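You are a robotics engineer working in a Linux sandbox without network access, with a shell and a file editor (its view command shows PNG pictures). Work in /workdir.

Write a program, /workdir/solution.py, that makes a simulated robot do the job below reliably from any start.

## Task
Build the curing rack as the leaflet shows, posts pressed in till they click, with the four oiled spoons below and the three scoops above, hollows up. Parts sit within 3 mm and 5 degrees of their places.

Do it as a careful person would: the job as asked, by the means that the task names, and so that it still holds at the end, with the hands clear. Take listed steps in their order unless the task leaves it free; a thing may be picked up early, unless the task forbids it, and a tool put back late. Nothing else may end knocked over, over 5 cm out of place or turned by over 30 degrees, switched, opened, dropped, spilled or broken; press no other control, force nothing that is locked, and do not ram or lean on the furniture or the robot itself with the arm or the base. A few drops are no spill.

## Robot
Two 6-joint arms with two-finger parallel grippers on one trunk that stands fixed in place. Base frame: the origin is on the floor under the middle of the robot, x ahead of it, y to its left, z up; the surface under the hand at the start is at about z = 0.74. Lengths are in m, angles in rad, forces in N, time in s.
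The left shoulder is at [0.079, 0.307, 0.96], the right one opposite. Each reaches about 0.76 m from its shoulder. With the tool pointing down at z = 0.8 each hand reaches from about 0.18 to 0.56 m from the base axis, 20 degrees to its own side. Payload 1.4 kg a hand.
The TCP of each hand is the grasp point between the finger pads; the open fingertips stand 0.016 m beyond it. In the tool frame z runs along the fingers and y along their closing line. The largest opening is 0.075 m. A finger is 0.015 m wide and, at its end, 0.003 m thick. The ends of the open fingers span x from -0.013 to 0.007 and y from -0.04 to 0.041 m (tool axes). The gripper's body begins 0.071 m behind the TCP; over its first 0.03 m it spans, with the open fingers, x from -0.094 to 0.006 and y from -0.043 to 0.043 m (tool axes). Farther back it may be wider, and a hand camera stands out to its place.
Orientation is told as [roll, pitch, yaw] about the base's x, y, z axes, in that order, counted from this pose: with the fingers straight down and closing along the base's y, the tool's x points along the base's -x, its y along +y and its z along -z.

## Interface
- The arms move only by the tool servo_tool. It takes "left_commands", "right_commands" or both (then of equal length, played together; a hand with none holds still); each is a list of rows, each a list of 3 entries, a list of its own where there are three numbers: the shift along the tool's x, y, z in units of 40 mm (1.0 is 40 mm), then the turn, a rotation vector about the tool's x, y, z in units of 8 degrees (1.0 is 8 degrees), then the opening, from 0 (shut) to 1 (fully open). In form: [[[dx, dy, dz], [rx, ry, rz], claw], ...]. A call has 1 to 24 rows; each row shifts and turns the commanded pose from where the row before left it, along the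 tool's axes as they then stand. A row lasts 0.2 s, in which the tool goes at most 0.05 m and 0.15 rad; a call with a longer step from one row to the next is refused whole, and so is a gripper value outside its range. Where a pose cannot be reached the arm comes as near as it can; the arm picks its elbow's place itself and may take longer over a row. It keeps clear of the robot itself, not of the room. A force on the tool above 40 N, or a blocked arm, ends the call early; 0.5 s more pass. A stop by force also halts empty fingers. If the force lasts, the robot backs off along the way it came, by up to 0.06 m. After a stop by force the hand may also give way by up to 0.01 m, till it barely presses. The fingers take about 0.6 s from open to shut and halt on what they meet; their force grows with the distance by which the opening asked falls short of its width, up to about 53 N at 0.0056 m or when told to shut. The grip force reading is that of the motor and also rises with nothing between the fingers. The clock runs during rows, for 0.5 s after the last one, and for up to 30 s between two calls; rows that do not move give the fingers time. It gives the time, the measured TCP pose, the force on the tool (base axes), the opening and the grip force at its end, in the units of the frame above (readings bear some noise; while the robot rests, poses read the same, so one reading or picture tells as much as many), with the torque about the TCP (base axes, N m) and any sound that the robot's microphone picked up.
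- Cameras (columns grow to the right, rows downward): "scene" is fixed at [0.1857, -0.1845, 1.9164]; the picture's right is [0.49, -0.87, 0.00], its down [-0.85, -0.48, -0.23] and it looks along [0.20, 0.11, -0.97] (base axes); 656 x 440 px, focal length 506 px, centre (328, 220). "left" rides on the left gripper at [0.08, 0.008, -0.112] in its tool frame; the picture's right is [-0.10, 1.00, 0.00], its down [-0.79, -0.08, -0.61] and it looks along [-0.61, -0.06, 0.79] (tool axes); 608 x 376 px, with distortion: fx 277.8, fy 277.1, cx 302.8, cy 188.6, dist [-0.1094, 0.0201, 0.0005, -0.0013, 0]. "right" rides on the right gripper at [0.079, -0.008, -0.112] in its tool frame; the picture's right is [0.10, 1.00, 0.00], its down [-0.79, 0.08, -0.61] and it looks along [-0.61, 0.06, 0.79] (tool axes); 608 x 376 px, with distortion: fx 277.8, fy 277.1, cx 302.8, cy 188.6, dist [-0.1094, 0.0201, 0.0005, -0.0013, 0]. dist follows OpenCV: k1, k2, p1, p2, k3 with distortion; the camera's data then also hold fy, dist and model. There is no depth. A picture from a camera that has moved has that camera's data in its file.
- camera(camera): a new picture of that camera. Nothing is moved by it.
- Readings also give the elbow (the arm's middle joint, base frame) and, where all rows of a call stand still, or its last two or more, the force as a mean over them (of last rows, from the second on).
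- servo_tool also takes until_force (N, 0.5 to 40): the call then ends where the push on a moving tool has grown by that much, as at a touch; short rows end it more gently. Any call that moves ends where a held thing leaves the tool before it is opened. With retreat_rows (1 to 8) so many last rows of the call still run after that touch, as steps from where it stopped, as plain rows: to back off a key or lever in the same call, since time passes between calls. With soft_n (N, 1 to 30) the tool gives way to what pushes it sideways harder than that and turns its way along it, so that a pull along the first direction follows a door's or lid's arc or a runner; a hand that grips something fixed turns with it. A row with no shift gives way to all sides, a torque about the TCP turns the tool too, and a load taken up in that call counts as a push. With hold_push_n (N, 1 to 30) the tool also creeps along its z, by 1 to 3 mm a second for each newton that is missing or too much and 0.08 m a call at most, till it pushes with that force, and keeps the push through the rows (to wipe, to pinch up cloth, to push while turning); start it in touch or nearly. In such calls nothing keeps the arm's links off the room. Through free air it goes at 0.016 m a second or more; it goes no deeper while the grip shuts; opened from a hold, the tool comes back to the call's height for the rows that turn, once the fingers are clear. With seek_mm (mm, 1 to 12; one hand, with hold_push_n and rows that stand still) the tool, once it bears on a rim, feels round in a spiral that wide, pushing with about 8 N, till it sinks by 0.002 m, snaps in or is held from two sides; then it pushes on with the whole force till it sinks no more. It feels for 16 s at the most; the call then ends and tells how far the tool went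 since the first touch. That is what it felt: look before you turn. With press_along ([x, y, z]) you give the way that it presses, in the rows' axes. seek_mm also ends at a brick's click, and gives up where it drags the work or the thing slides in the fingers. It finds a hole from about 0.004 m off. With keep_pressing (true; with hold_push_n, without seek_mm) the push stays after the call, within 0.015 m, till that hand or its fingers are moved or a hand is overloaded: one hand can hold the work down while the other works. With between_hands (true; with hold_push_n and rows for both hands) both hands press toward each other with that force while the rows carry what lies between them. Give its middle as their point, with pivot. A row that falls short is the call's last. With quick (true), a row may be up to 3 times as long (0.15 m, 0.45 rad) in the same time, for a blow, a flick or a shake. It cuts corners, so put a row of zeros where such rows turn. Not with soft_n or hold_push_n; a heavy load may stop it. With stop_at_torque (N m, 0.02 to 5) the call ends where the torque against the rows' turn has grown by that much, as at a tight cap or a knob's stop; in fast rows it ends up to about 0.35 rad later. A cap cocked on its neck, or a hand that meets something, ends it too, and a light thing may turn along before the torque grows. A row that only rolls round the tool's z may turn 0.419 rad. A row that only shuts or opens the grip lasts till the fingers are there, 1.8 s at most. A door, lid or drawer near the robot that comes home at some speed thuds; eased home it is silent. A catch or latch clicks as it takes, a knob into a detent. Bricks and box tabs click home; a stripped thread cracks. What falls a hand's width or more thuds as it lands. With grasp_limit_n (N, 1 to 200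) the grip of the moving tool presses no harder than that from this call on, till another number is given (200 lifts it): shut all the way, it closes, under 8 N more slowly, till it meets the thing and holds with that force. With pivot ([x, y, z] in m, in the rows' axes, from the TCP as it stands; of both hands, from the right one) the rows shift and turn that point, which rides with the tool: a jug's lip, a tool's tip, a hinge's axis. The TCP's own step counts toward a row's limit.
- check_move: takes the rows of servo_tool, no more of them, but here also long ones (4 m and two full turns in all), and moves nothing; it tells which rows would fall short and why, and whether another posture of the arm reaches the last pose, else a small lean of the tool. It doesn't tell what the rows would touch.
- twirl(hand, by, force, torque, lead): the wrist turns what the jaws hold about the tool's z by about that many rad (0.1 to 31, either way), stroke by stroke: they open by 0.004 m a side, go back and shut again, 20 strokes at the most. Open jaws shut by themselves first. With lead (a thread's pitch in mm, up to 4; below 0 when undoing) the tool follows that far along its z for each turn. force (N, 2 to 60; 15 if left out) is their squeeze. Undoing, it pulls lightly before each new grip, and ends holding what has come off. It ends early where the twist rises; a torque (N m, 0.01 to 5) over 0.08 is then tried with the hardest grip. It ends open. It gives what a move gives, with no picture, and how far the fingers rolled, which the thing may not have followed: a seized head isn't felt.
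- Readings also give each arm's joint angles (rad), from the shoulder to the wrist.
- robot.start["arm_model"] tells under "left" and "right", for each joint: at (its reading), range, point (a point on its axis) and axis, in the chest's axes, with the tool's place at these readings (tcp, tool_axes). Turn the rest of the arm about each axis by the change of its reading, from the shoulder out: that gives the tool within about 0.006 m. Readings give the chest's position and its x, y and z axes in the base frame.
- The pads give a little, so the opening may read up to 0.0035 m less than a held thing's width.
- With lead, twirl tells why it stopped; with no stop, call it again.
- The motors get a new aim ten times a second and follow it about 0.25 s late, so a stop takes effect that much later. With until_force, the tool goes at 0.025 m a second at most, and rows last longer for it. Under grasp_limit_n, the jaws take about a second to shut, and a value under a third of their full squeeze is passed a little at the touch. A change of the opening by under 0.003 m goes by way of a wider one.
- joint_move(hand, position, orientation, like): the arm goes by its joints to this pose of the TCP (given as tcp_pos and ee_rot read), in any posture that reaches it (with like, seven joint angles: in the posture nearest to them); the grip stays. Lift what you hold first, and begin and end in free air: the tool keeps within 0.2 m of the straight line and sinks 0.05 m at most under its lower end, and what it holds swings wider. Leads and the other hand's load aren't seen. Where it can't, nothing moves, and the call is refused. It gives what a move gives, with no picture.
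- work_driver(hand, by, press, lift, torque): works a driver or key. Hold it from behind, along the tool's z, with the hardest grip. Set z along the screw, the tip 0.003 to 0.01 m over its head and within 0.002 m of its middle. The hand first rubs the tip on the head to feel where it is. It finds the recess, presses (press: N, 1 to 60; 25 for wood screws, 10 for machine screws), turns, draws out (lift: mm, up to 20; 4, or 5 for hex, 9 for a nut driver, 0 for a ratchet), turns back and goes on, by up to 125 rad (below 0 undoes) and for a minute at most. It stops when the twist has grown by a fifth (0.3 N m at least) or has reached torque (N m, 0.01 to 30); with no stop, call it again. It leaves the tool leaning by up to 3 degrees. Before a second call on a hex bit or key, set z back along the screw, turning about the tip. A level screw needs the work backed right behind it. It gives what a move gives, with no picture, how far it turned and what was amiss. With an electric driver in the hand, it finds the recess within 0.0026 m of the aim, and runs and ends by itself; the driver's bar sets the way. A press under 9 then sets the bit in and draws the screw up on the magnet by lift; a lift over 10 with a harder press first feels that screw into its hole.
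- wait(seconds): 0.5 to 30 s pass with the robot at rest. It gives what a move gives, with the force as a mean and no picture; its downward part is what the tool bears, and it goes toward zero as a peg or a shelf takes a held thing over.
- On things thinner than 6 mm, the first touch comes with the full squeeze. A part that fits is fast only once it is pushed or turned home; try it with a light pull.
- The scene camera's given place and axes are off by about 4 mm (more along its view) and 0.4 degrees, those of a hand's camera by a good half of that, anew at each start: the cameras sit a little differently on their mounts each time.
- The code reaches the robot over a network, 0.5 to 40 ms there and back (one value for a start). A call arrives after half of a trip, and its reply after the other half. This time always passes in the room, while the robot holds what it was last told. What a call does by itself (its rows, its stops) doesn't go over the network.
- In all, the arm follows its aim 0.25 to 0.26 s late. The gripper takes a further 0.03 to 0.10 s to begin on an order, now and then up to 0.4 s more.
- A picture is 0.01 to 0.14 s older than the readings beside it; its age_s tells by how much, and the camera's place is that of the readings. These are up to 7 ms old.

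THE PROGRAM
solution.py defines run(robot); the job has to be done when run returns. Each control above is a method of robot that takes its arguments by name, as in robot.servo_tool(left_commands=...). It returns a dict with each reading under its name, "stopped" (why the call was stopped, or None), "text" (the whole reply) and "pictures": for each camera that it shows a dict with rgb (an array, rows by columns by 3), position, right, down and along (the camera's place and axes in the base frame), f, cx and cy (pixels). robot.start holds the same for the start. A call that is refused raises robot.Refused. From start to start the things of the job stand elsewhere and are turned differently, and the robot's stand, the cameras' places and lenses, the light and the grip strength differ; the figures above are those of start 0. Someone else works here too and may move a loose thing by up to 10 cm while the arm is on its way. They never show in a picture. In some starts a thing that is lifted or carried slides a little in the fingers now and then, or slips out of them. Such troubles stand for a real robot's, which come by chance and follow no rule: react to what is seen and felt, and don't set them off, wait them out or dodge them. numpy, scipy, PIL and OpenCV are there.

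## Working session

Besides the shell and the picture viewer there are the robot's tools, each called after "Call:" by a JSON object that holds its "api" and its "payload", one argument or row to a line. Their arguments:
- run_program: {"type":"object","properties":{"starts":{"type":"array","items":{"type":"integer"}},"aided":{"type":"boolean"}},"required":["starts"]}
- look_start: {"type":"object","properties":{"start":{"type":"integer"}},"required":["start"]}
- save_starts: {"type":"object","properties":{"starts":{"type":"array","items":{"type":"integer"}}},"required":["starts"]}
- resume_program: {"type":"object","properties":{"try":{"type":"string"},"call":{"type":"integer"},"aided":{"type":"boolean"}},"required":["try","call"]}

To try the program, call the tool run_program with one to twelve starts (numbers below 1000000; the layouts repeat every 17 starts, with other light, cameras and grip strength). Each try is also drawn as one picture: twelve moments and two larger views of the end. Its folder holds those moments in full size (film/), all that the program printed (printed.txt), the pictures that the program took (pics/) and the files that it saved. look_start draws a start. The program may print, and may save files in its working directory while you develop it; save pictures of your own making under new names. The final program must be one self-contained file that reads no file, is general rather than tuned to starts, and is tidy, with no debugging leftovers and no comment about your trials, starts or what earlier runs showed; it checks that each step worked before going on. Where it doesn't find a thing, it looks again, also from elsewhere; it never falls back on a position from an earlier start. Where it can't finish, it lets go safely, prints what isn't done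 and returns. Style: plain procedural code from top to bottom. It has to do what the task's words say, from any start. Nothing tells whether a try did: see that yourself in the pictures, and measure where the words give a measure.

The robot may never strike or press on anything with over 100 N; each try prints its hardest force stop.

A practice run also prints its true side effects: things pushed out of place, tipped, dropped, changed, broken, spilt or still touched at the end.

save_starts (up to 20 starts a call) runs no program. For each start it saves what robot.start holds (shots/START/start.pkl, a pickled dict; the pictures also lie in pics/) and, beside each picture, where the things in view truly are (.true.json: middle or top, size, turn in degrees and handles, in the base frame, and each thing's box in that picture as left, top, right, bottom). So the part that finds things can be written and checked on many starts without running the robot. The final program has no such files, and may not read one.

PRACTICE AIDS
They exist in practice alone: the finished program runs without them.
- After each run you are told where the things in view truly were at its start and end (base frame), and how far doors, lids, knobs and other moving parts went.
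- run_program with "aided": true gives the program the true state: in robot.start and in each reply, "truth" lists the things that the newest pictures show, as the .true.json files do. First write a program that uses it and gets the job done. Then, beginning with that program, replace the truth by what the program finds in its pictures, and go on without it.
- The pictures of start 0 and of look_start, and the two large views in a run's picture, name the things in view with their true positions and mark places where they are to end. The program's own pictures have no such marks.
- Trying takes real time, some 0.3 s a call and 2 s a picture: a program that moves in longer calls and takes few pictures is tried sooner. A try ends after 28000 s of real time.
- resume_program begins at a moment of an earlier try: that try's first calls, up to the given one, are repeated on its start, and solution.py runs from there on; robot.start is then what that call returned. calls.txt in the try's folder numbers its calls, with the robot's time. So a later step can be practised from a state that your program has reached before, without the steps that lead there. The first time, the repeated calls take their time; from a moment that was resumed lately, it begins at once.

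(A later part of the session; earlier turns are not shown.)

```bash
cd /workdir; ls src dev; wc -l src/*; cat build.sh; cat src/10_head*.py src/55_plan*.py
```

```text
dev:
40_old.txt
D_005_start1.pkl
D_005_start10.pkl
D_005_start18.pkl
D_005_start3.pkl
J.pkl
__pycache__
an2.py
armfit.py
bench.py
bf.pkl
bfit.py
bias.py
blur.py
body.py
body2.py
bodyD.pkl
chk.py
cst.py
dbg.py
dv.py
e1.py
e10.py
e11.py
e12.py
e13.py
e14.py
e2.py
e3.py
e4.py
e5.py
ed.py
exp1.py
exp2.py
far.pkl
far.py
ffit.py
g1.py
g_005_start1.pkl
g_005_start10.pkl
g_005_start18.pkl
g_005_start3.pkl
gauge.py
geo.py
held.py
hook.py
hook_rim.py
hook_x.py
hyp.py
inh.py
jd.py
jl.py
kin.py
lag.py
lay.py
lean.py
lean2.py
lib0.py
lk.py
m2.py
m3.py
mock.py
mont.py
mv.py
o.txt
o1.txt
ortho.py
ov.py
p1.py
p2.py
p3.py
pfoot.py
pfoot2.py
plot.py
prep.py
probe_body.py
prof
pst.py
refind.py
rel.py
seen.pkl
seen.py
sfit.py
sfm.py
sfm_005_start1.pkl
sfm_005_start10.pkl
sfm_005_start18.pkl
sfm_005_start3.pkl
slips.py
sol.py
spfit.py
src_v1
src_v2
src_v3
st_006_start34.pkl
st_006_start35.pkl
st_006_start36.pkl
st_006_start37.pkl
st_006_start38.pkl
st_006_start39.pkl
st_006_start40.pkl
st_006_start41.pkl
st_006_start42.pkl
st_007_start43.pkl
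st_007_start44.pkl
st_007_start45.pkl
st_007_start46.pkl
st_007_start47.pkl
st_007_start48.pkl
st_007_start49.pkl
st_007_start50.pkl
t.py
t1.py
t10.py
t11.py
t12.py
t13.py
t14.py
t15.py
t16.py
t2.py
t3.py
t4.py
t5.py
t6.py
t7.py
t8.py
t9.py
tfind.py
tp.py
tplan.py
tr.py
w1.py

src:
10_head.py
20_shapes.py
30_estimate.py
40_fit.py
50_find.py
55_plan.py
60_move.py
70_watch.py
80_handle.py
90_run.py
   155 src/10_head.py
   138 src/20_shapes.py
   186 src/30_estimate.py
   288 src/40_fit.py
   410 src/50_find.py
   448 src/55_plan.py
   231 src/60_move.py
   210 src/70_watch.py
   387 src/80_handle.py
   120 src/90_run.py
  2573 total
#!/bin/sh
# final: ./build.sh ; development: ./build.sh hook.py
cd /workdir; cat src/[0-9]*.py > dev/sol.py; cp dev/sol.py solution.py; [ -n "$1" ] && cat dev/$1 >> solution.py; true
"""Builds the curing rack: posts, spoon combs, spoons, spacers, scoop combs, scoops.

Lengths are in mm and the table top is z = 0. The outlines of the known parts are fitted to
the pictures of the hand cameras. One Gaussian estimate holds the poses of all things together
with the errors of both arms, so every picture also calibrates the arm that took it. Each part
is carried to its place with a grasp that is planned against this estimate; where no single
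grasp will do, the part is put down on the way and gripped anew, also by the other hand.
"""
import cv2
import numpy as np
from scipy.linalg import block_diag
from scipy.ndimage import distance_transform_edt
from scipy.optimize import linear_sum_assignment
from scipy.spatial import ConvexHull
from scipy.spatial.transform import Rotation

DEG = np.pi / 180
TABLE_HEIGHT = 740.0
SIDE = {"left": 1, "right": -1}
OTHER = {"left": "right", "right": "left"}


# ---------------------------------------------------------------- poses

def turn(axis, angle):
    """Poses (one for each angle) turned about the x, y or z axis."""
    angle = np.asarray(angle, float)
    result = np.tile(np.eye(4), angle.shape + (1, 1))
    i, j = (axis + 1) % 3, (axis + 2) % 3
    result[..., i, i] = result[..., j, j] = np.cos(angle)
    result[..., j, i] = np.sin(angle)
    result[..., i, j] = -np.sin(angle)
    return result


def shift(x=0.0, y=0.0, z=0.0):
    offset = np.stack(np.broadcast_arrays(x, y, z), -1)
    result = np.tile(np.eye(4), offset.shape[:-1] + (1, 1))
    result[..., :3, 3] = offset
    return result


def inverse(pose):
    result = pose.copy()
    result[..., :3, :3] = np.swapaxes(pose[..., :3, :3], -1, -2)
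    result[..., :3, 3:] = -result[..., :3, :3] @ pose[..., :3, 3:]
    return result


def apply(pose, points):
    return points @ np.swapaxes(pose[..., :3, :3], -1, -2) + pose[..., None, :3, 3]


def motion(twist):
    """The pose for a shift and a rotation vector."""
    result = shift(*twist[:3])
    result[:3, :3] = cv2.Rodrigues(np.array(twist[3:], float))[0]
    return result


def twist_of(pose):
    return np.r_[pose[:3, 3], Rotation.from_matrix(pose[:3, :3]).as_rotvec()]


def adjoint(pose):
    """Expresses small motions of the frame at pose in the frame that pose is given in."""
    result = np.zeros((6, 6))
    result[:3, :3] = result[3:, 3:] = pose[:3, :3]
    x, y, z = pose[:3, 3]
    result[:3, 3:] = np.array([[0, -z, y], [z, 0, -x], [-y, x, 0]]) @ pose[:3, :3]
    return result


def length(vectors):
    return np.sqrt(np.einsum("...i,...i", vectors, vectors))


def unit(vectors):
    return vectors / (length(vectors)[..., None] + 1e-12)


def grid(*axes):
    """All combinations of the values, as one array for each axis."""
    return [a.ravel() for a in np.meshgrid(*axes, indexing="ij")]


def aim(x, y, z, yaw=0.0, tilt=0.0):
    """A tool pose: fingers down, leant forward by tilt and then turned by yaw (degrees)."""
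    return shift(x, y, z) @ turn(2, yaw * DEG) @ turn(1, np.pi - tilt * DEG)


# ---------------------------------------------------------------- the arms

JOINT_AXES = (2, 1, 1, 1, 0, 2)
LINKS = shift(*np.array([[20, 0, 0], [0, 0, 264], [-60, 0, 245], [0, 0, 74], [0, 0, 0],
                         [44, 0, 166.3]]).T)
JOINT_LOW = np.array([-2.583, -1.535, 0.45, -1.535, -1.535, -2.059])
JOINT_HIGH = np.array([2.583, 2.059, 3.054, 1.535, 1.535, 2.059])
LINK_WEIGHTS = 9.81 * np.array([0.15, 1.47, 0.98, 0.46, 0.35, 0.75])
LINK_CENTRES = np.array([[0, 0, 0], [0, 0, 130], [-50, 0, 120], [0, 0, 50], [0, 0, 20], [0, 0, 60]])
SAG = np.array([0, 0.04, 0.04, 0.33, 0.5, 0]) * DEG
BACKLASH = np.array([0, 0.04, 0, 0.1, 0.07, 0]) * DEG


def joint_frames(base, angles):
    """The frames of the six joints and then of the tool."""
    frames = []
    for i, axis in enumerate(JOINT_AXES):
        frames.append(base @ turn(axis, angles[..., i]))
        base = frames[-1] @ LINKS[i]
    return frames + [base]


def joint_angles(base, tool):
    """The joint angles for tool poses, and how far (rad) they keep inside their ranges."""
    wrist = inverse(base) @ tool @ inverse(LINKS[5])
    swing = np.arctan2(wrist[..., 1, 3], wrist[..., 0, 3])
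    wrist = turn(2, -swing) @ wrist
    lean = -np.arcsin(np.clip(wrist[..., 1, 2], -1, 1))
    pitch = np.arctan2(wrist[..., 0, 2], wrist[..., 2, 2]) % (2 * np.pi)
    rest = turn(0, -lean) @ turn(1, -pitch) @ wrist
    roll = np.arctan2(rest[..., 1, 0], rest[..., 0, 0])
    out = wrist[..., 0, 3] - 20 - 74 * np.sin(pitch)
    up = wrist[..., 2, 3] - 74 * np.cos(pitch)
    upper, fore, crook = 264, np.hypot(60, 245), np.arctan2(60, 245)
    cosine = (out ** 2 + up ** 2 - upper ** 2 - fore ** 2) / (2 * upper * fore)
    bend = np.arccos(np.clip(cosine, -1, 1))
    lift = np.arctan2(out, up) - np.arctan2(fore * np.sin(bend), upper + fore * np.cos(bend))
    angles = np.stack([swing, lift, bend + crook, pitch - lift - bend - crook, lean, roll], -1)
    slack = np.minimum(angles - JOINT_LOW, JOINT_HIGH - angles).min(-1)
    return angles, slack - np.maximum(cosine - 1, 0)


def joint_loads(angles):
    """The torques (N m) with which gravity turns the joints."""
    frames = joint_frames(np.eye(4), angles)
    centres = np.array([apply(f, c[None])[0] for f, c in zip(frames, LINK_CENTRES)])
    torques = np.zeros(6)
    for i, axis in enumerate(JOINT_AXES):
        x, y, _ = LINK_WEIGHTS[i:] @ (centres[i:] - frames[i][:3, 3])
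        torques[i] = frames[i][:3, axis] @ [-y, x, 0]
    return torques / 1000


def droop(angles):
    """How far gravity bends each joint beyond its reading."""
    loads = joint_loads(angles)
    return SAG * loads + BACKLASH * np.tanh(loads / 0.05)


def levers(frames, point):
    """How each joint moves a point that rides on the tool."""
    return np.array([np.cross(f[:3, axis], point - f[:3, 3]) for f, axis in zip(frames, JOINT_AXES)])


# ---------------------------------------------------------------- planning
#
# Arms and what they carry are covered with balls (x, y, z, radius), other things with boxes.

def finger_balls():
    levels = np.array(FINGER)[::-1]
    balls = []
    for z in (14.1, 9, 4, -2, -9, -17, -26, -36, -47, -58):
        front, back, inner, outer = [np.interp(z, levels[:, 0], column) for column in levels[:, 1:].T]
        radius = (outer - inner) / 2
        count = int((back - front - 2 * radius) / max(7, 1.4 * radius)) + 2
        balls += [(x, inner + radius, z, radius) for x in np.linspace(front + radius, back - radius, count)]
    return np.array(balls)


def thing_balls(kind):
    shape = SHAPES[kind]
    cells = np.unique((shape["points"] // 9).astype(int), axis=0, return_index=True)[1]
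    return np.c_[shape["points"][cells], np.ones(len(cells))]


FINGER_BALLS = finger_balls()
BODY_BALLS = np.array([(x, y, z, 15) for x in (-82, -57, -31, -6) for y in (-31, -10, 10, 31) for z in (-74, -92)]
                      + [(-44, 0, -115, 35), (-44, 0, -145, 37), (-44, 0, -170, 42), (85, 0, -119, 25),
                         (60, 0, -128, 16), (35, 0, -132, 16), (10, 0, -132, 16)], float)
FOREARM_BALLS = np.array([(-60, 0, z, 42) for z in (65, 125, 185, 245)], float)
GUARD_BALLS = np.array([(-84, 48, -66, 31), (-84, -48, -66, 31), (-5, 52, -57, 28), (-5, -52, -57, 28),
                        (0, 40, 10, 23), (0, -40, 10, 23), (85, 0, -127, 34), (-44, 0, -179, 56)], float)
TRUNK_BOXES = np.array([((-300, -427, -300), (152, 427, 117)), ((-300, -345, 0), (105, 345, 260))], float)
LOAD_BALLS = {kind: thing_balls(kind) for kind in STOCK}
AMPLE = 30.0
REGRIP_COST = 12
NECK_WIDTHS = {"spoon": 20, "scoop": 23}  # the fingers meet the shoulders of the bowl
RIM_WIDTH = 5
STEADY_ELBOW = 1.0


def room(state, points, radii, ignore):
    """How far balls keep from things and obstacles, and how far they keep above table and board.

    The hands come from above, so what overhangs also bars the space beneath it.
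    """
    flat, radii = points.reshape(-1, 3), np.broadcast_to(radii, points.shape[:-1]).ravel()
    field = state["field"]
    cells = np.clip(((flat - np.r_[MAP_CORNER, 0]) / FIELD_CELL + 0.5).astype(int), 0, np.array(field.shape) - 1)
    gap, floor = field[tuple(cells.T)] - radii, flat[:, 2] - radii
    columns, reach = np.ascontiguousarray(flat.T), radii + AMPLE
    for thing in state["things"]:
        if any(thing is other or thing["parent"] is other for other in ignore):
            continue
        pose, boxes = world_pose(thing), SHAPES[thing["kind"]]["boxes"]
        corners = apply(pose, block(boxes[:, 0].min(0), boxes[:, 1].max(0)))
        near = np.flatnonzero(columns[2] - reach < corners[:, 2].max())
        for axis in (1, 0):
            values = columns[axis, near]
            near = near[(values + reach[near] > corners[:, axis].min()) & (values - reach[near] < corners[:, axis].max())]
        if thing["kind"] == "board":
            over = depth_in("board", pose, flat[near] * [1, 1, 0] + [0, 0, 9]) < radii[near] + 3
            floor[near] -= BOARD_TOP * over
        elif len(near):
            raised = np.maximum(flat[near], [-np.inf, -np.inf, 0 if in_hand(thing) else corners[:, 2].min()])
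            gap[near] = np.minimum(gap[near], depth_in(thing["kind"], pose, raised) - radii[near])
    return np.minimum(gap, AMPLE).reshape(points.shape[:-1]).min(-1), floor.reshape(points.shape[:-1]).min(-1)


def room_from_trunk(tool, angles):
    """How far a hand is from where the robot stops it to keep it clear of its own trunk."""
    poses = joint_frames(tool["base"], angles - tool["errors"][:6])[-1]
    return (box_distance(TRUNK_BOXES, apply(poses, GUARD_BALLS[:, :3])) - GUARD_BALLS[:, 3]).min(-1) - 6


def clearance(state, tool, angles, opening, ignore=(), load=None):
    """The room that an arm has in each of the postures (true angles), with its load if one is given."""
    frames = joint_frames(true_base(tool), angles)
    groups = [(frames[6] @ shift(y=side * opening / 2), FINGER_BALLS * [1, side, 1, 1]) for side in (1, -1)]
    groups += [(frames[6], BODY_BALLS), (frames[2], FOREARM_BALLS)]
    if load is not None:
        groups.append((frames[6] @ load["pose"], LOAD_BALLS[load["kind"]]))
    points = np.concatenate([apply(frame, balls[:, :3]) for frame, balls in groups], -2)
    gap, floor = room(state, points, np.concatenate([balls[:, 3] for _, balls in groups]), (tool,) + tuple(ignore))
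    return np.minimum(gap, room_from_trunk(tool, angles)), floor


def reach_for(tool, poses):
    """True joint angles for tool poses, and their slack; the elbow's counts less as the arm straightens."""
    angles, slack = joint_angles(true_base(tool), poses)
    readings = angles - tool["errors"][:6]
    inside = np.minimum((readings - JOINT_LOW) * [1, 1, 0.4, 1, 1, 1], JOINT_HIGH - readings).min(-1)
    return angles, np.where(slack < -0.03, slack, inside)


def strain(tool, poses, rise):
    """The cost of standing at tool poses and of rising from there; infinite where out of reach."""
    angles, slack = reach_for(tool, poses)
    slack = np.minimum(slack, reach_for(tool, shift(z=rise) @ poses)[1] + 0.02)
    cost = 60 * np.maximum(0.25 - slack, 0) ** 2 + 4 * (1 + poses[..., 2, 2]) + 0.1 * angles[..., 5] ** 2
    for place in tool["barred"]:
        cost = cost + 40 * (length(poses[..., :3, 3] - place) < 50)
    return angles, np.where(slack > 0.05, cost, np.inf)


def rate(state, tool, poses, rise, opening, ignore=(), sunk=0.0):
    """The cost of tool poses with their strain and the room that they leave once the other arm is parked."""
    angles, cost = strain(tool, poses, rise)
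    ignore += (state["tools"][OTHER[tool["hand"]]],)
    flat, opening = cost.reshape(-1), np.broadcast_to(opening, cost.shape).ravel()
    usable = np.flatnonzero(flat < np.inf)
    for i in range(0, len(usable), 400):
        chunk = usable[i:i + 400]
        gap, floor = clearance(state, tool, angles.reshape(-1, 6)[chunk], opening[chunk], ignore)
        flat[chunk] += np.where((gap > 1.2) & (floor > 0.3 - sunk), 0.2 * np.maximum(7 - gap, 0) ** 2, np.inf)
    return flat.reshape(cost.shape)


def closing_width(kind, poses, nearest, margin=0.0):
    """The opening at which the fingers meet a thing, of their length from tool z = nearest on."""
    levels = np.array(FINGER)[::-1]
    x, y, z = np.moveaxis(apply(inverse(poses), SHAPES[kind]["points"][::1 + 4 * (margin > 0)]), -1, 0)
    front, back, inner = [np.interp(z, levels[:, 0], column) for column in levels[:, 1:4].T]
    between = (x > front - margin) & (x < back + margin) & (z > nearest) & (z < levels[-1, 0] + margin)
    return 2 * (abs(y) - inner).max(-1, where=between, initial=0)


def grip_table(kind):
    """The ways to hold a kind of thing: tool poses in its axes, with costs, widths and symmetries."""
    tilts, yaws, spins = (-25, -12, 0, 10, 20, 30, 38, 45), (0,), (0, 180)
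    if kind == "post":
        tilts, spins = (-10, 0, 10, 20, 30, 40, 50, 65, 80, 95), range(0, 360, 15)
        pinches = [(0, z, None, cost) for z, cost in ((45, 2), (62, 0.5), (76, 0), (88, 0.5))]
    elif kind == "spacer":
        pinches, spins = [(0, 14, 3, 0), (0, 18, 10, 1.5)], range(0, 360, 15)
< truncated lines 448-501 >
...apply(pose, choice["pinch"][None])[0]
    turned = motion(np.r_[0, 0, 0, share * unit(axis) * np.arcsin(min(length(axis), 1))])
    return shift(point[0], 0, point[2]) @ turned @ shift(*-point) @ pose


def setbacks(state, poses):
    """The cost of tool poses like those with which a thing was missed before."""
    return 6 * sum((length(poses[..., :3, 3] - missed[:3, 3]) < 14)
                   & ((poses[..., :3, :3] * missed[:3, :3]).sum((-1, -2)) > 2.88) for missed in state["missed"])


def pick_choices(state, hand, thing):
    """For each way to hold a thing: the cost of picking it up, and how it is done."""
    kind, pose = thing["kind"], world_pose(thing)
    grips, tool = GRIPS[kind], state["tools"][hand]
    poses = pose @ grips["spins"] @ grips["poses"][:, None]
    best, picks = np.full(len(poses), np.inf), [None] * len(poses)
    for spare, extra in ((8, 0), (5, 2)):
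        opening = grips["widths"].max() + 2 * spare
        costs = rate(state, tool, poses, 60, opening) + (grips["costs"] + extra)[:, None] + setbacks(state, poses)
        for i in np.flatnonzero(costs.min(1) < best):
            best[i] = costs[i].min()
            picks[i] = dict(hand=hand, thing=thing, grip=inverse(pose) @ poses[i, costs[i].argmin()], skew=0,
                            pinch=grips["centres"][i, :3, 3], axes=np.diag((kind in ("post", "spacer"), 1, 0)),
                            opening=opening, widths=(0.6 * grips["widths"][i], grips["widths"][i] + 6))
    return best + state["random"].uniform(0, 2 * thing["failures"], len(best)), picks


def awkward_picks(state, hand, thing):
    """The best ways to get hold of a thing that lies badly: the fingers come at any angle and turn it as they shut."""
    kind, pose, tool, random = thing["kind"], world_pose(thing), state["tools"][hand], state["random"]
    x, y, _ = middle_of(thing) - tool["base"][:3, 3]
    picks = []
    for attempt in range(10):
        points, axes, widths, costs = [column[:, None].repeat(2000, 1).reshape((-1,) + column.shape[1:])
                                       for column in PINCHES[kind]]
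        pitch, lean, roll, bite = random.uniform([-15, -50, -115, 4], [58, 50, 115, 10], (len(costs), 4)).T
        poses = aim(*apply(pose, points).T, np.arctan2(y, x) / DEG, pitch) @ turn(0, lean * DEG) @ turn(2, roll * DEG)
        poses = poses @ shift(-1, 0, bite - FINGER[0][0])
        skews = np.arccos(np.minimum(length((axes @ pose[:3, :3].T @ poses[:, :3, 1:2])[..., 0]), 1)) / DEG
        shallow = 10 - bite + widths / 3 * np.sin(skews * DEG)
        costs = np.where(skews < 45, 2 + costs + (skews / 16) ** 2 + (shallow / 3) ** 2, np.inf) + setbacks(state, poses)
        guess = costs + strain(tool, poses, 60)[1] + random.uniform(0, 3 * attempt, len(costs))
        best = np.argsort(guess)[:min(np.isfinite(guess).sum(), 500)]
        if not len(best):
            continue
        grips = inverse(pose) @ poses[best]
        spans = np.maximum(closing_width(kind, grips, -60, 2), NECK_WIDTHS.get(kind, 0))
        spans[widths[best] == RIM_WIDTH] = RIM_WIDTH + 2
        total = costs[best] + rate(state, tool, poses[best], 60, spans + 12, (thing,))
        total += np.maximum(spans - widths[best] - 5, 0) / 2
        body = depth_in(kind, pose, apply(poses[best], BODY_BALLS[:, :3])) - BODY_BALLS[:, 3]
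        for k in np.flatnonzero((total < np.inf) & (spans < 63) & (body.min(1) > 3)):
            picks.append(dict(hand=hand, thing=thing, grip=grips[k], skew=skews[best[k]], pinch=points[best[k]],
                              axes=axes[best[k]], opening=spans[k] + 12, cost=total[k],
                              widths=(0.4 * widths[best[k]], spans[k] + 5)))
        if len(picks) > 200:
            break
    return sorted(picks, key=lambda choice: choice["cost"])[:60]


def put_poses(kind, goal, grips):
    """The tool poses, for each grip and each symmetry, that leave a thing at goal."""
    return goal[..., None, None, :, :] @ GRIPS[kind]["spins"] @ grips[:, None]


def put_costs(state, hand, thing, goal, grips, sunk=0.0, width=None):
    """For each grip and symmetry the cost of putting a thing at a goal."""
    kind, tool = thing["kind"], state["tools"][hand]
    poses = put_poses(kind, goal_pose(goal), grips)
    if width is None:
        width = tool["opening"] if tool["held"] is thing and len(grips) == 1 else GRIPS[kind]["widths"].max()
    costs = rate(state, tool, poses, goal["entry"] + 15, width + 7, (thing,), sunk)
    angles = reach_for(tool, poses)[0]
    if goal["parent"]:
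        costs = costs + 60 * np.maximum(STEADY_ELBOW - angles[..., 2], 0) ** 2
    if goal.get("press"):
        frames = joint_frames(true_base(tool), angles)
        for joint in (3, 4):
            arm = goal_pose(goal)[:3, 3] - frames[joint][..., :3, 3]
            costs = costs + (np.cross(frames[joint][..., :3, JOINT_AXES[joint]], arm)[..., 2] / 50) ** 2
    return costs


def goal_pose(goal):
    return goal["pose"] if goal["parent"] is None else world_pose(goal["parent"]) @ goal["pose"]


def with_rack(state, count=None):
    """The state as it will be once the first so many steps of the leaflet are done."""
    return dict(state, things=state["things"] + sum(job_steps(state["board"])[:count], []))


def table_spots(state, thing):
    """Goals on the table at which a thing has room around it, also once the rack stands. A post lies there."""
    kind = thing["kind"]
    turns = [0] if kind == "spacer" else range(0, 180, 15) if kind in COMBS else range(0, 360, 30)
    x, y, yaw = grid(np.arange(230, 560, 25), np.arange(-400, 401, 30), turns)
    level = resting(kind, turn(1, 90 * DEG * (kind == "post")))
    poses = shift(x, y) @ turn(2, yaw * DEG) @ level
    points = apply(poses, block(SHAPES[kind]["low"], SHAPES[kind]["high"]))
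    cells = np.clip(((points[..., :2] - MAP_CORNER) / FIELD_CELL[0]).astype(int), 0, np.array(state["table"].shape) - 1)
    poses = poses[(state["table"][cells[..., 0], cells[..., 1]] > 15).all(1)]
    for stride in (8, 1):
        balls = LOAD_BALLS[kind][::stride, :3]
        gap, floor = room(with_rack(state), apply(poses, balls), 14.0, (thing,) + tuple(state["tools"].values()))
        poses = poses[(gap > 0) & (floor > apply(level, balls)[:, 2].min() - 14.5)]
    return [dict(kind=kind, parent=None, pose=pose, entry=0, threaded=False) for pose in poses]


def free_spots(state, thing, goal):
    """Goals at which a thing can be left for a while: a post also in a hole, a comb also between the posts."""
    kind, board = thing["kind"], state["board"]
    if kind == "post" and not thing["tumbled"]:
        spots = [dict(goal, pose=shift(u, v, POST_SEAT), press=False) for u, v in POST_SPOTS]
        return [spot for spot in spots if occupant(state, spot, 15) is None]
    spots = table_spots(state, thing)
    if kind in COMBS and not thing["doubtful"] and not any(t["parent"] is board for t in things_of(state, "spoon")):
        spots += [dict(goal, pose=shift(u, 0, BOARD_TOP), entry=25, threaded=False) for u in (-50, 0, 50)]
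    return spots


def plan_set_down(state, hand, thing, grip, width, count=12000):
    """The cost of the best spot on the table for a thing held in a grip, and that spot.

    If the grip doesn't let it down level, it is leant so that it tips the right way up when it is let go.
    """
    kind, random = thing["kind"], state["random"]
    spots = np.array([spot["pose"] for spot in table_spots(state, thing)] or [shift(z=-1000)])
    level = spots[random.integers(len(spots), size=count)]
    roll = random.choice([0, 0, 0, 15, -15, 30, -30, 45, -45, 60, -60], count)
    pitch = random.choice([0, 0, 0, 0, 20, -20, 45, -45], count)
    poses = level @ turn(1, pitch * DEG) @ turn(0, roll * DEG) @ random.choice(GRIPS[kind]["spins"], count)
    corners, middle = SHAPES[kind]["corners"][::3], np.r_[(SHAPES[kind]["low"] + SHAPES[kind]["high"]) / 2, 1]
    lift = random.choice([0, 0, 0, 6, 14], count)
    poses = shift(z=lift - apply(poses, corners)[..., 2].min(1)) @ poses
    fall = ((poses - level) @ middle)[:, 2]
    costs = rate(with_rack(state), state["tools"][hand], poses @ grip, 50, width + 10, (thing,), 2)
    costs += (roll / 15) ** 2 + fall / 3
    best = costs.argmin()
    return costs[best], dict(kind=kind, parent=None, pose=poses[best], entry=0, threaded=False,
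                             leant=bool(roll[best] or pitch[best] or lift[best]))


def occupant(state, goal, within):
    """The thing of a goal's kind that stands about there, if any."""
    for thing in things_of(state, goal["kind"]):
        if length(world_pose(thing)[:3, 3] - goal_pose(goal)[:3, 3]) < within and not in_hand(thing):
            return thing
    return None


def plan_stopover(state, thing, goal, ways):
    """The best place to put a thing down so that a new grip reaches its goal.

    Ways are (hand, grips, their costs) for the first leg. Gives (cost, way, grip's index, spot).
    """
    kind, grips = thing["kind"], GRIPS[thing["kind"]]
    last = {hand: put_costs(state, hand, thing, goal, grips["poses"]).min(1) + grips["costs"] for hand in SIDE}
    spots = free_spots(state, thing, goal)
    spots = [spots[i] for i in state["random"].permutation(len(spots))[:500]]

    def shortlist(grip_poses, costs, count):
        chosen = np.argsort(costs)[:count]
        chosen = chosen[costs[chosen] < np.inf]
        return grip_poses[chosen], costs[chosen], chosen

    def rough(hand, grip_poses, costs):
        grip_poses, costs, _ = shortlist(grip_poses, costs, 60 // len(grips["spins"]) + 2)
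        poses = put_poses(kind, np.array([goal_pose(spot) for spot in spots]), grip_poses)
        return (strain(state["tools"][hand], poses, 40)[1] + costs[:, None]).min((1, 2), initial=np.inf)

    def fine(hand, spot, grip_poses, costs, sunk):
        grip_poses, costs, chosen = shortlist(grip_poses, costs, 60)
        if not len(chosen):
            return np.inf, None
        costs = costs + put_costs(state, hand, thing, spot, grip_poses, sunk).min(1)
        return costs.min(), chosen[costs.argmin()]

    if not spots:
        return np.inf, None, None, None
    if kind in CARVED:
        tips = apply(grips["poses"], FINGER_BALLS[:3, :3])[..., 2].min(1)
        last = {hand: np.where(tips > 1, costs, np.inf) for hand, costs in last.items()}
        ways = [(hand, poses, np.where((len(poses) == 1) | (apply(poses, FINGER_BALLS[:3, :3])[..., 2].min(1) > 1),
                                       costs, np.inf)) for hand, poses, costs in ways]
    guess = np.min([rough(*way) for way in ways], 0) + np.min([rough(h, grips["poses"], last[h]) for h in SIDE], 0)
    best = (np.inf, None, None, None)
    for count, i in enumerate(np.argsort(guess)[:40]):
        if guess[i] >= best[0] or count > 10 and best[0] < np.inf:
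            break
        onward = min(fine(hand, dict(spots[i], entry=50), grips["poses"], last[hand], 0)[0] for hand in SIDE)
        for way in ways * int(onward < best[0]):
            cost, index = fine(way[0], spots[i], way[1], way[2], 4 * (len(way[1]) == 1))
            if cost + onward < best[0]:
                best = (cost + onward, way, index, spots[i])
    return best


def plan_awkward(state, thing, goal):
    """The best awkward pick of a thing, with the cost of getting it on to its goal; None if there is none."""
    picks = []
    for hand in SIDE:
        found = awkward_picks(state, hand, thing)
        if found:
            grips = np.array([inverse(squared(inverse(choice["grip"]), choice)) for choice in found])
            widths = closing_width(thing["kind"], grips, -60, 0.1)[:, None]
            onward = np.minimum(put_costs(state, hand, thing, goal, grips, width=widths).min(1), REGRIP_COST + 6)
            picks += [dict(choice, cost=choice["cost"] + cost) for choice, cost in zip(found, onward)]
    return min(picks, key=lambda choice: choice["cost"], default=None)


def plan_fetch(state, things, goals):
    """Chooses a thing for the first goal, with an eye on the later ones, and how to pick it up."""
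    grips = GRIPS[goals[0]["kind"]]["poses"]
    puts = [{hand: put_costs(state, hand, things[0], goal, grips).min(1) for hand in SIDE} for goal in goals]
    choices = [{hand: pick_choices(state, hand, thing) for hand in SIDE} for thing in things]
    easiest = [min(picks[hand][0].min() for hand in SIDE) for picks in choices]
    direct = np.array([[min(min((picks[hand][0] + put[hand]).min() for hand in SIDE), least + 25, 100)
                        for picks, least in zip(choices, easiest)] for put in puts])
    rows, columns = linear_sum_assignment(direct)
    for j in sorted(range(len(things)), key=lambda j: (j not in columns[rows == 0], direct[0, j])):
        picks = choices[j]
        cost, hand = min(((picks[hand][0] + puts[0][hand]).min(), hand) for hand in SIDE)
        choice = picks[hand][1][(picks[hand][0] + puts[0][hand]).argmin()]
        if cost > REGRIP_COST + 4 and easiest[j] < np.inf:
            detour, way, index, _ = plan_stopover(state, things[j], goals[0], [(h, grips, picks[h][0]) for h in SIDE])
            if detour + REGRIP_COST < cost:
                cost, choice = detour + REGRIP_COST, picks[way[0]][1][index]
        awkward = plan_awkward(state, things[j], goals[0]) if easiest[j] > 6 or cost == np.inf else None
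        if awkward and awkward["cost"] < cost:
            return awkward
        if cost < np.inf:
            return dict(choice, cost=cost)
    return None


def easiest_pick(state, thing):
    """The cost of the easiest way to pick a thing up, and that way; None if there is none."""
    ways = [way for hand in SIDE for way in zip(*pick_choices(state, hand, thing))]
    if min(cost for cost, _ in ways) > 10:
        ways += [(choice["cost"], choice) for hand in SIDE for choice in awkward_picks(state, hand, thing)]
    return min(ways, key=lambda way: way[0])


def job_steps(board):
    """The leaflet's steps as lists of goals. Entry is the height over its place at which a part engages."""
    def goals(kind, poses, entry):
        return [dict(kind=kind, parent=board, pose=pose, entry=entry, press=kind == "post",
                     threaded=kind not in CARVED)
                for pose in poses]

    post_top, lengthwise = POST_SEAT + POST_LENGTH, turn(2, 90 * DEG)
    spots = sorted(POST_SPOTS, key=lambda spot: spot[0])
    return [goals("post", [shift(u, v, POST_SEAT) for u, v in spots], BOARD_TOP - POST_SEAT),
            goals("spoon bowl comb", [shift(0, 39, 18)], post_top - 18),
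            goals("spoon handle comb", [shift(0, -39, 18)], post_top - 18),
            goals("spoon", [shift(u, -17.5, 32) @ lengthwise for u in SPOON_SPOTS[::-1]], 9),
            goals("spacer", [shift(u, v, 40) for u, v in spots], post_top - 40),
            goals("scoop bowl comb", [shift(0, 39, 66)], post_top - 66),
            goals("scoop handle comb", [shift(0, -39, 66)], post_top - 66),
            goals("scoop", [shift(u, 9.5, 80) @ lengthwise for u in SCOOP_SPOTS[::-1]], 9)]
```

```bash
cd /workdir; sed -n 118,182p src/55_plan.py; cat src/20_shapes.py
```

```text
    x, y, z = np.moveaxis(apply(inverse(poses), SHAPES[kind]["points"][::1 + 4 * (margin > 0)]), -1, 0)
    front, back, inner = [np.interp(z, levels[:, 0], column) for column in levels[:, 1:4].T]
    between = (x > front - margin) & (x < back + margin) & (z > nearest) & (z < levels[-1, 0] + margin)
    return 2 * (abs(y) - inner).max(-1, where=between, initial=0)


def grip_table(kind):
    """The ways to hold a kind of thing: tool poses in its axes, with costs, widths and symmetries."""
    tilts, yaws, spins = (-25, -12, 0, 10, 20, 30, 38, 45), (0,), (0, 180)
    if kind == "post":
        tilts, spins = (-10, 0, 10, 20, 30, 40, 50, 65, 80, 95), range(0, 360, 15)
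        pinches = [(0, z, None, cost) for z, cost in ((45, 2), (62, 0.5), (76, 0), (88, 0.5))]
    elif kind == "spacer":
        pinches, spins = [(0, 14, 3, 0), (0, 18, 10, 1.5)], range(0, 360, 15)
    elif kind in COMBS:
        pinches = [(x, 9, 2, (x / 35) ** 2) for x in range(-100, 101, 20)]
    else:
        places, middle = {"spoon": ((-72, -56, -40, -25, -12, -1, 5, 11), 5), "scoop": ((-45, -35, -26, -18, -11), -10)}[kind]
        pinches = [(x, 6, tip, cost + ((x - middle) / 28) ** 2) for x in places for tip, cost in ((-3, 0), (1.3, 1))]
        yaws, spins = (0, 180), (0,)
    grips = []
    for x, z, tip, cost in pinches:
        for yaw, tilt in zip(*grid(yaws, tilts)):
            depth = 10 if tip is None else (z - tip - 5 * abs(np.sin(tilt * DEG))) / np.cos(tilt * DEG)
            pose = aim(x, 0, z, yaw, tilt) @ shift(-1, 0, depth - FINGER[0][0])
            width = closing_width(kind, pose, 3)
            if closing_width(kind, pose, -60) < width + 1.5:
                grips.append((pose, shift(x, 0, z), cost, max(width, NECK_WIDTHS.get(kind, 0))))
    poses, centres, costs, widths = map(np.array, zip(*grips))
    return dict(poses=poses, centres=centres, costs=costs, widths=widths, spins=turn(2, np.array(spins) * DEG))


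def pinch_table(kind):
    """The places at which a thing can be pinched: middle, the directions across which it is held, width and cost.

    The directions are given as the matrix that projects onto them.
    """
    sideways, upways, round_about = np.diag((0, 1, 0)), np.diag((0, 0, 1)), np.diag((1, 1, 0))
    if kind == "post":
        pinches = [((0, 0, z), round_about, 12, 0) for z in (45, 62, 76)]
    elif kind == "spacer":
        pinches = [((0, 0, 13), round_about, 24, 0), ((0, 0, 13), upways, 26, 6)]
    elif kind in COMBS:
        pinches = [((x, 0, 10), axes, 22, (x / 35) ** 2) for x in range(-100, 101, 25) for axes in (sideways, upways)]
    else:
        handle, bowl = {
            "spoon": (((-70, 5), (-45, 5), (-20, 5), (5, 6)), [((57, 0, 7), sideways, 41, 5)]),
            "scoop": (((-45, 6), (-33, 6), (-22, 7), (-13, 8.5)),
                      [((30, 0, 12), round_about, 54, 3), ((30, 0, 17), round_about, 54, 9)])}[kind]
        pinches = [((x, 0, z), axes, 18, cost + ((x + 5) / 35) ** 2)
                   for x, z in handle for axes, cost in ((sideways, 0), (upways, 2))] + bowl
    if kind == "scoop":
        for x, y, _ in turn(2, np.arange(-120, 121, 30) * DEG)[:, :3, 0]:
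            normal = unit(np.array([x, y, -0.36]))
            pinches.append(((30 + 24.5 * x, 22 * y, 20), np.outer(normal, normal), RIM_WIDTH, 1))
    return [np.array(column, float) for column in zip(*pinches)]


PARTS = ("post", "spacer") + CARVED + COMBS
GRIPS = {kind: grip_table(kind) for kind in PARTS}
PINCHES = {kind: pinch_table(kind) for kind in PARTS}


def squared(pose, choice, share=1.0):
    """The pose in the tool that a thing takes as the fingers shut on it and turn it square, or by a share of that."""
# ---------------------------------------------------------------- shapes

TABLE, OAK, BEECH, DOWEL, PALE, HOLLOW, DARK, HOLE, BLACK, PAPER, STEEL, UNSEEN = range(12)


def block(low, high):
    return np.stack(grid(*zip(low, high)), -1).astype(float)


def oval(x, y, z, a, b, count=20):
    angle = np.arange(count) * 2 * np.pi / count
    return np.stack([x + a * np.cos(angle), y + b * np.sin(angle), np.full(count, z)], -1)


def lathe(profile):
    return np.vstack([oval(0, 0, z, r, r, 16) for z, r in profile])


def solid(material, parts, holes=(), lining=HOLE, smooth=False, boxes=None, seams=()):
    """A shape made of convex parts; holes are (x, y, z, a, b) ovals on its level faces."""
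    planes, starts, edges = [], [], []
    for corners in parts:
        hull = ConvexHull(corners)
        starts.append(sum(map(len, planes)))
        planes.append(np.unique(hull.equations.round(5), axis=0))
        face, k = np.nonzero(hull.neighbors > np.arange(len(hull.neighbors))[:, None])
        a = corners[hull.simplices[face, (k + 1) % 3]]
        b = corners[hull.simplices[face, (k + 2) % 3]]
        n, m = hull.equations[face, :3], hull.equations[hull.neighbors[face, k], :3]
        seam = np.isin(a[:, 0], seams) & (a[:, 0] == b[:, 0])
        bend = (n * m).sum(1)
        edges.append(np.c_[a, b, n, m, bend < 0.8][(bend < 0.99999) & ~seam])
    middle = np.vstack(parts)[:, 2].mean()
    for hole in holes:
        rim = oval(*hole, 32)
        normal = np.tile([0, 0, np.sign(hole[2] - middle)], (len(rim), 1))
        edges.append(np.c_[rim, np.roll(rim, 1, 0), normal, normal, np.ones(len(rim))])
    edges = np.vstack(edges)
    along = edges[:, 3:6] - edges[:, :3]
    count = np.ceil(length(along) / 2).astype(int)
    index = np.repeat(np.arange(len(edges)), count)
    share = np.concatenate([(np.arange(n) + 0.5) / n for n in count])
    corners = np.vstack(parts)
    boxes = np.array(boxes or [(p.min(0), p.max(0)) for p in parts], float)
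    planes, starts = np.vstack(planes).astype(np.float32), np.array(starts)
    scatter = np.random.default_rng(0).uniform(corners.min(0), corners.max(0), (800, 3))
    inside = np.maximum.reduceat(scatter @ planes[:, :3].T + planes[:, 3], starts, 1).min(1) < -0.4
    return dict(material=material, lining=lining, smooth=smooth, holes=holes, corners=corners,
                planes=planes, starts=starts, low=corners.min(0), high=corners.max(0),
                parts=parts, boxes=boxes, inside=scatter[inside][:100],
                points=edges[index, :3] + share[:, None] * along[index],
                tangents=unit(along)[index], spans=(length(along) / count)[index],
                normals=edges[index, 6:12].reshape(-1, 2, 3), sharp=edges[index, 12] > 0)


def board_shape():
    rim = np.vstack([oval(x, y, z, 8, 8, 16) for x in (-134, 134) for y in (-67, 67) for z in (0, 18)])
    return solid(OAK, [rim], [(u, v, 18, 5.4, 5.4) for u, v in POST_SPOTS])


def comb_shape(notches, top, bottom):
    feet = [-137.5] + [u + s * bottom for u in notches for s in (-1, 1)] + [137.5]
    crowns = [-137.5] + [u + s * top for u in notches for s in (-1, 1)] + [137.5]
    teeth = [np.array([(x, y, z) for z, ends in ((14, feet), (22, crowns))
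                       for x in ends[i:i + 2] for y in (-11, 11)], float)
             for i in range(0, len(feet), 2)]
    holes = [(u, 0, z, 6.7, 6.7) for u in (-122, 122) for z in (0, 22)]
    return solid(BEECH, [block((-137.5, -11, 0), (137.5, 11, 14))] + teeth, holes,
                 boxes=[((-137.5, -11, 0), (137.5, 11, 22))])


def carved_shape(sections, bowl, hollow, squareness):
    """Handle sections are (x, y, half width, bottom, top), bowl slices (x, y, z, a, b)."""
    circle = oval(0, 0, 0, 1, 1, 16)[:, :2].round(6)
    across, up = (np.sign(circle) * abs(circle) ** squareness).T
    rings = [np.c_[np.full(16, x), y + w * across, (high + low + (high - low) * up) / 2]
             for x, y, w, low, high in sections]
    parts = [np.vstack(rings[:4])] + [np.vstack(pair) for pair in zip(rings[3:], rings[4:])]
    parts.append(np.vstack([oval(*level, 24) for level in bowl]))
    return solid(PALE, parts, [hollow], HOLLOW, True, seams=[s[0] for s in sections[3:]])


def rest_shape(gauge):
    rails = [block((-135, y - 7, 0), (135, y + 7, 13.5)) for y in (-gauge / 2, gauge / 2)]
    ties = [block((x - 7, 7 - gauge / 2, 0), (x + 7, gauge / 2 - 7, 5)) for x in (-125, 125)]
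    return solid(DARK, rails + ties)


def finger_shape(levels, side):
    """Levels are (z, front x, back x, inner y, outer y) in the tool's axes, for the shut hand."""
    slices = [block((front, inner, z), (back, outer, z)) * [1, side, 1]
              for z, front, back, inner, outer in levels]
    return solid(STEEL, [np.vstack(pair) for pair in zip(slices, slices[1:])])


POST_SPOTS = [(-122, 39), (122, 39), (-122, -39), (122, -39)]
SPOON_SPOTS = (-75, -25, 25, 75)
SCOOP_SPOTS = (-66, 0, 66)
HOLDER_SPOTS = (-75, -25, 25, 75)
BOARD_TOP = 18
POST_LENGTH = 98
POST_SEAT = 6
POST_TRAVEL = 3
HOLDER_FLOOR = 6
FINGER = [(15.4, -4.2, 5.9, 0.1, 2.4), (11.3, -7.4, 6.9, 0, 3), (3.3, -14.8, 6.9, 0, 4.5),
          (-8.7, -25.1, 6.9, 0.45, 6.4), (-22.7, -35.3, 6.9, 1.1, 11.2), (-35.7, -46.1, 6.9, 1.7, 16.9),
          (-48.7, -76, 6.9, 3, 22.3), (-60, -92, 6.9, 3.5, 27)]
SPOON = ([(-86, 0.1, 3, 3.3, 9.1), (-84, 0.1, 6.4, 1.5, 10.4), (-78, -0.1, 8.9, 0.4, 10.2),
          (-50, -1.1, 7.7, 0.4, 10), (-15, -0.7, 6, 1, 9.4), (15, 0.5, 4.3, 1, 11.3),
          (24, 0.8, 7.2, 0.4, 11.9), (36, 1, 14.9, 1.5, 11.9)],
         [(57, 0, 0, 17, 9.9), (56.8, 0, 4, 22.8, 14.7), (57.1, 0.1, 8, 26.5, 18.6), (56.9, 0.3, 12, 28.8, 20.5)],
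         (56.5, 0.45, 12, 24.7, 16.6), 0.56)
SCOOP = ([(-56.8, -0.2, 5.6, 2.3, 11.7), (-55, -0.4, 7.6, 0.4, 12.1), (-50, -0.6, 9.5, 0.1, 12),
          (-35, -0.8, 9.2, 0.1, 12.2), (-22, -0.7, 7.9, 0.1, 14.2), (-10, -0.4, 6.7, 0.1, 18.1),
          (-1, -0.2, 8.4, 0.1, 19.8), (10, 0.1, 17.2, 1, 19.9)],
         [(30, 0, 0, 14, 12.5), (29.6, 0, 6, 20.8, 17), (29.9, 0, 13, 24.8, 21.8), (29.9, 0.2, 20, 27.1, 24.7)],
         (29.7, 0.1, 20, 22.7, 20.1), 0.46)
SHAPES = {
    "board": board_shape(),
    "post": solid(DOWEL, [lathe([(0, 3.5), (1.5, 5), (12, 5)]), lathe([(12, 6), (91, 6), (94.6, 5.35), (98, 3)])],
                  smooth=True),
    "spacer": solid(DARK, [lathe([(0, 12), (26, 12)])], [(0, 0, z, 6.7, 6.7) for z in (0, 26)], BLACK, True),
    "spoon bowl comb": comb_shape(SPOON_SPOTS, 22.5, 12.5),
    "spoon handle comb": comb_shape(SPOON_SPOTS, 11.5, 8.5),
    "scoop bowl comb": comb_shape(SCOOP_SPOTS, 22.5, 12.5),
    "scoop handle comb": comb_shape(SCOOP_SPOTS, 13.7, 10.7),
    "spoon": carved_shape(*SPOON),
    "scoop": carved_shape(*SCOOP),
    "spoon rest": rest_shape(107),
    "scoop rest": rest_shape(71),
    "holder": solid(DARK, [block((-100, -20, 0), (100, 20, 18))]),
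    "leaflet": solid(PAPER, [block((-210, 0, -1), (210, 300, 0))], boxes=[((-215, -5, -150), (215, 305, 2))]),
    "finger+": finger_shape(FINGER, 1),
    "finger-": finger_shape(FINGER, -1),
    "palm": solid(UNSEEN, [block((-95, -70, -100), (9, 70, -57))], boxes=[((-95, -50, -260), (105, 50, -57))]),
}
```

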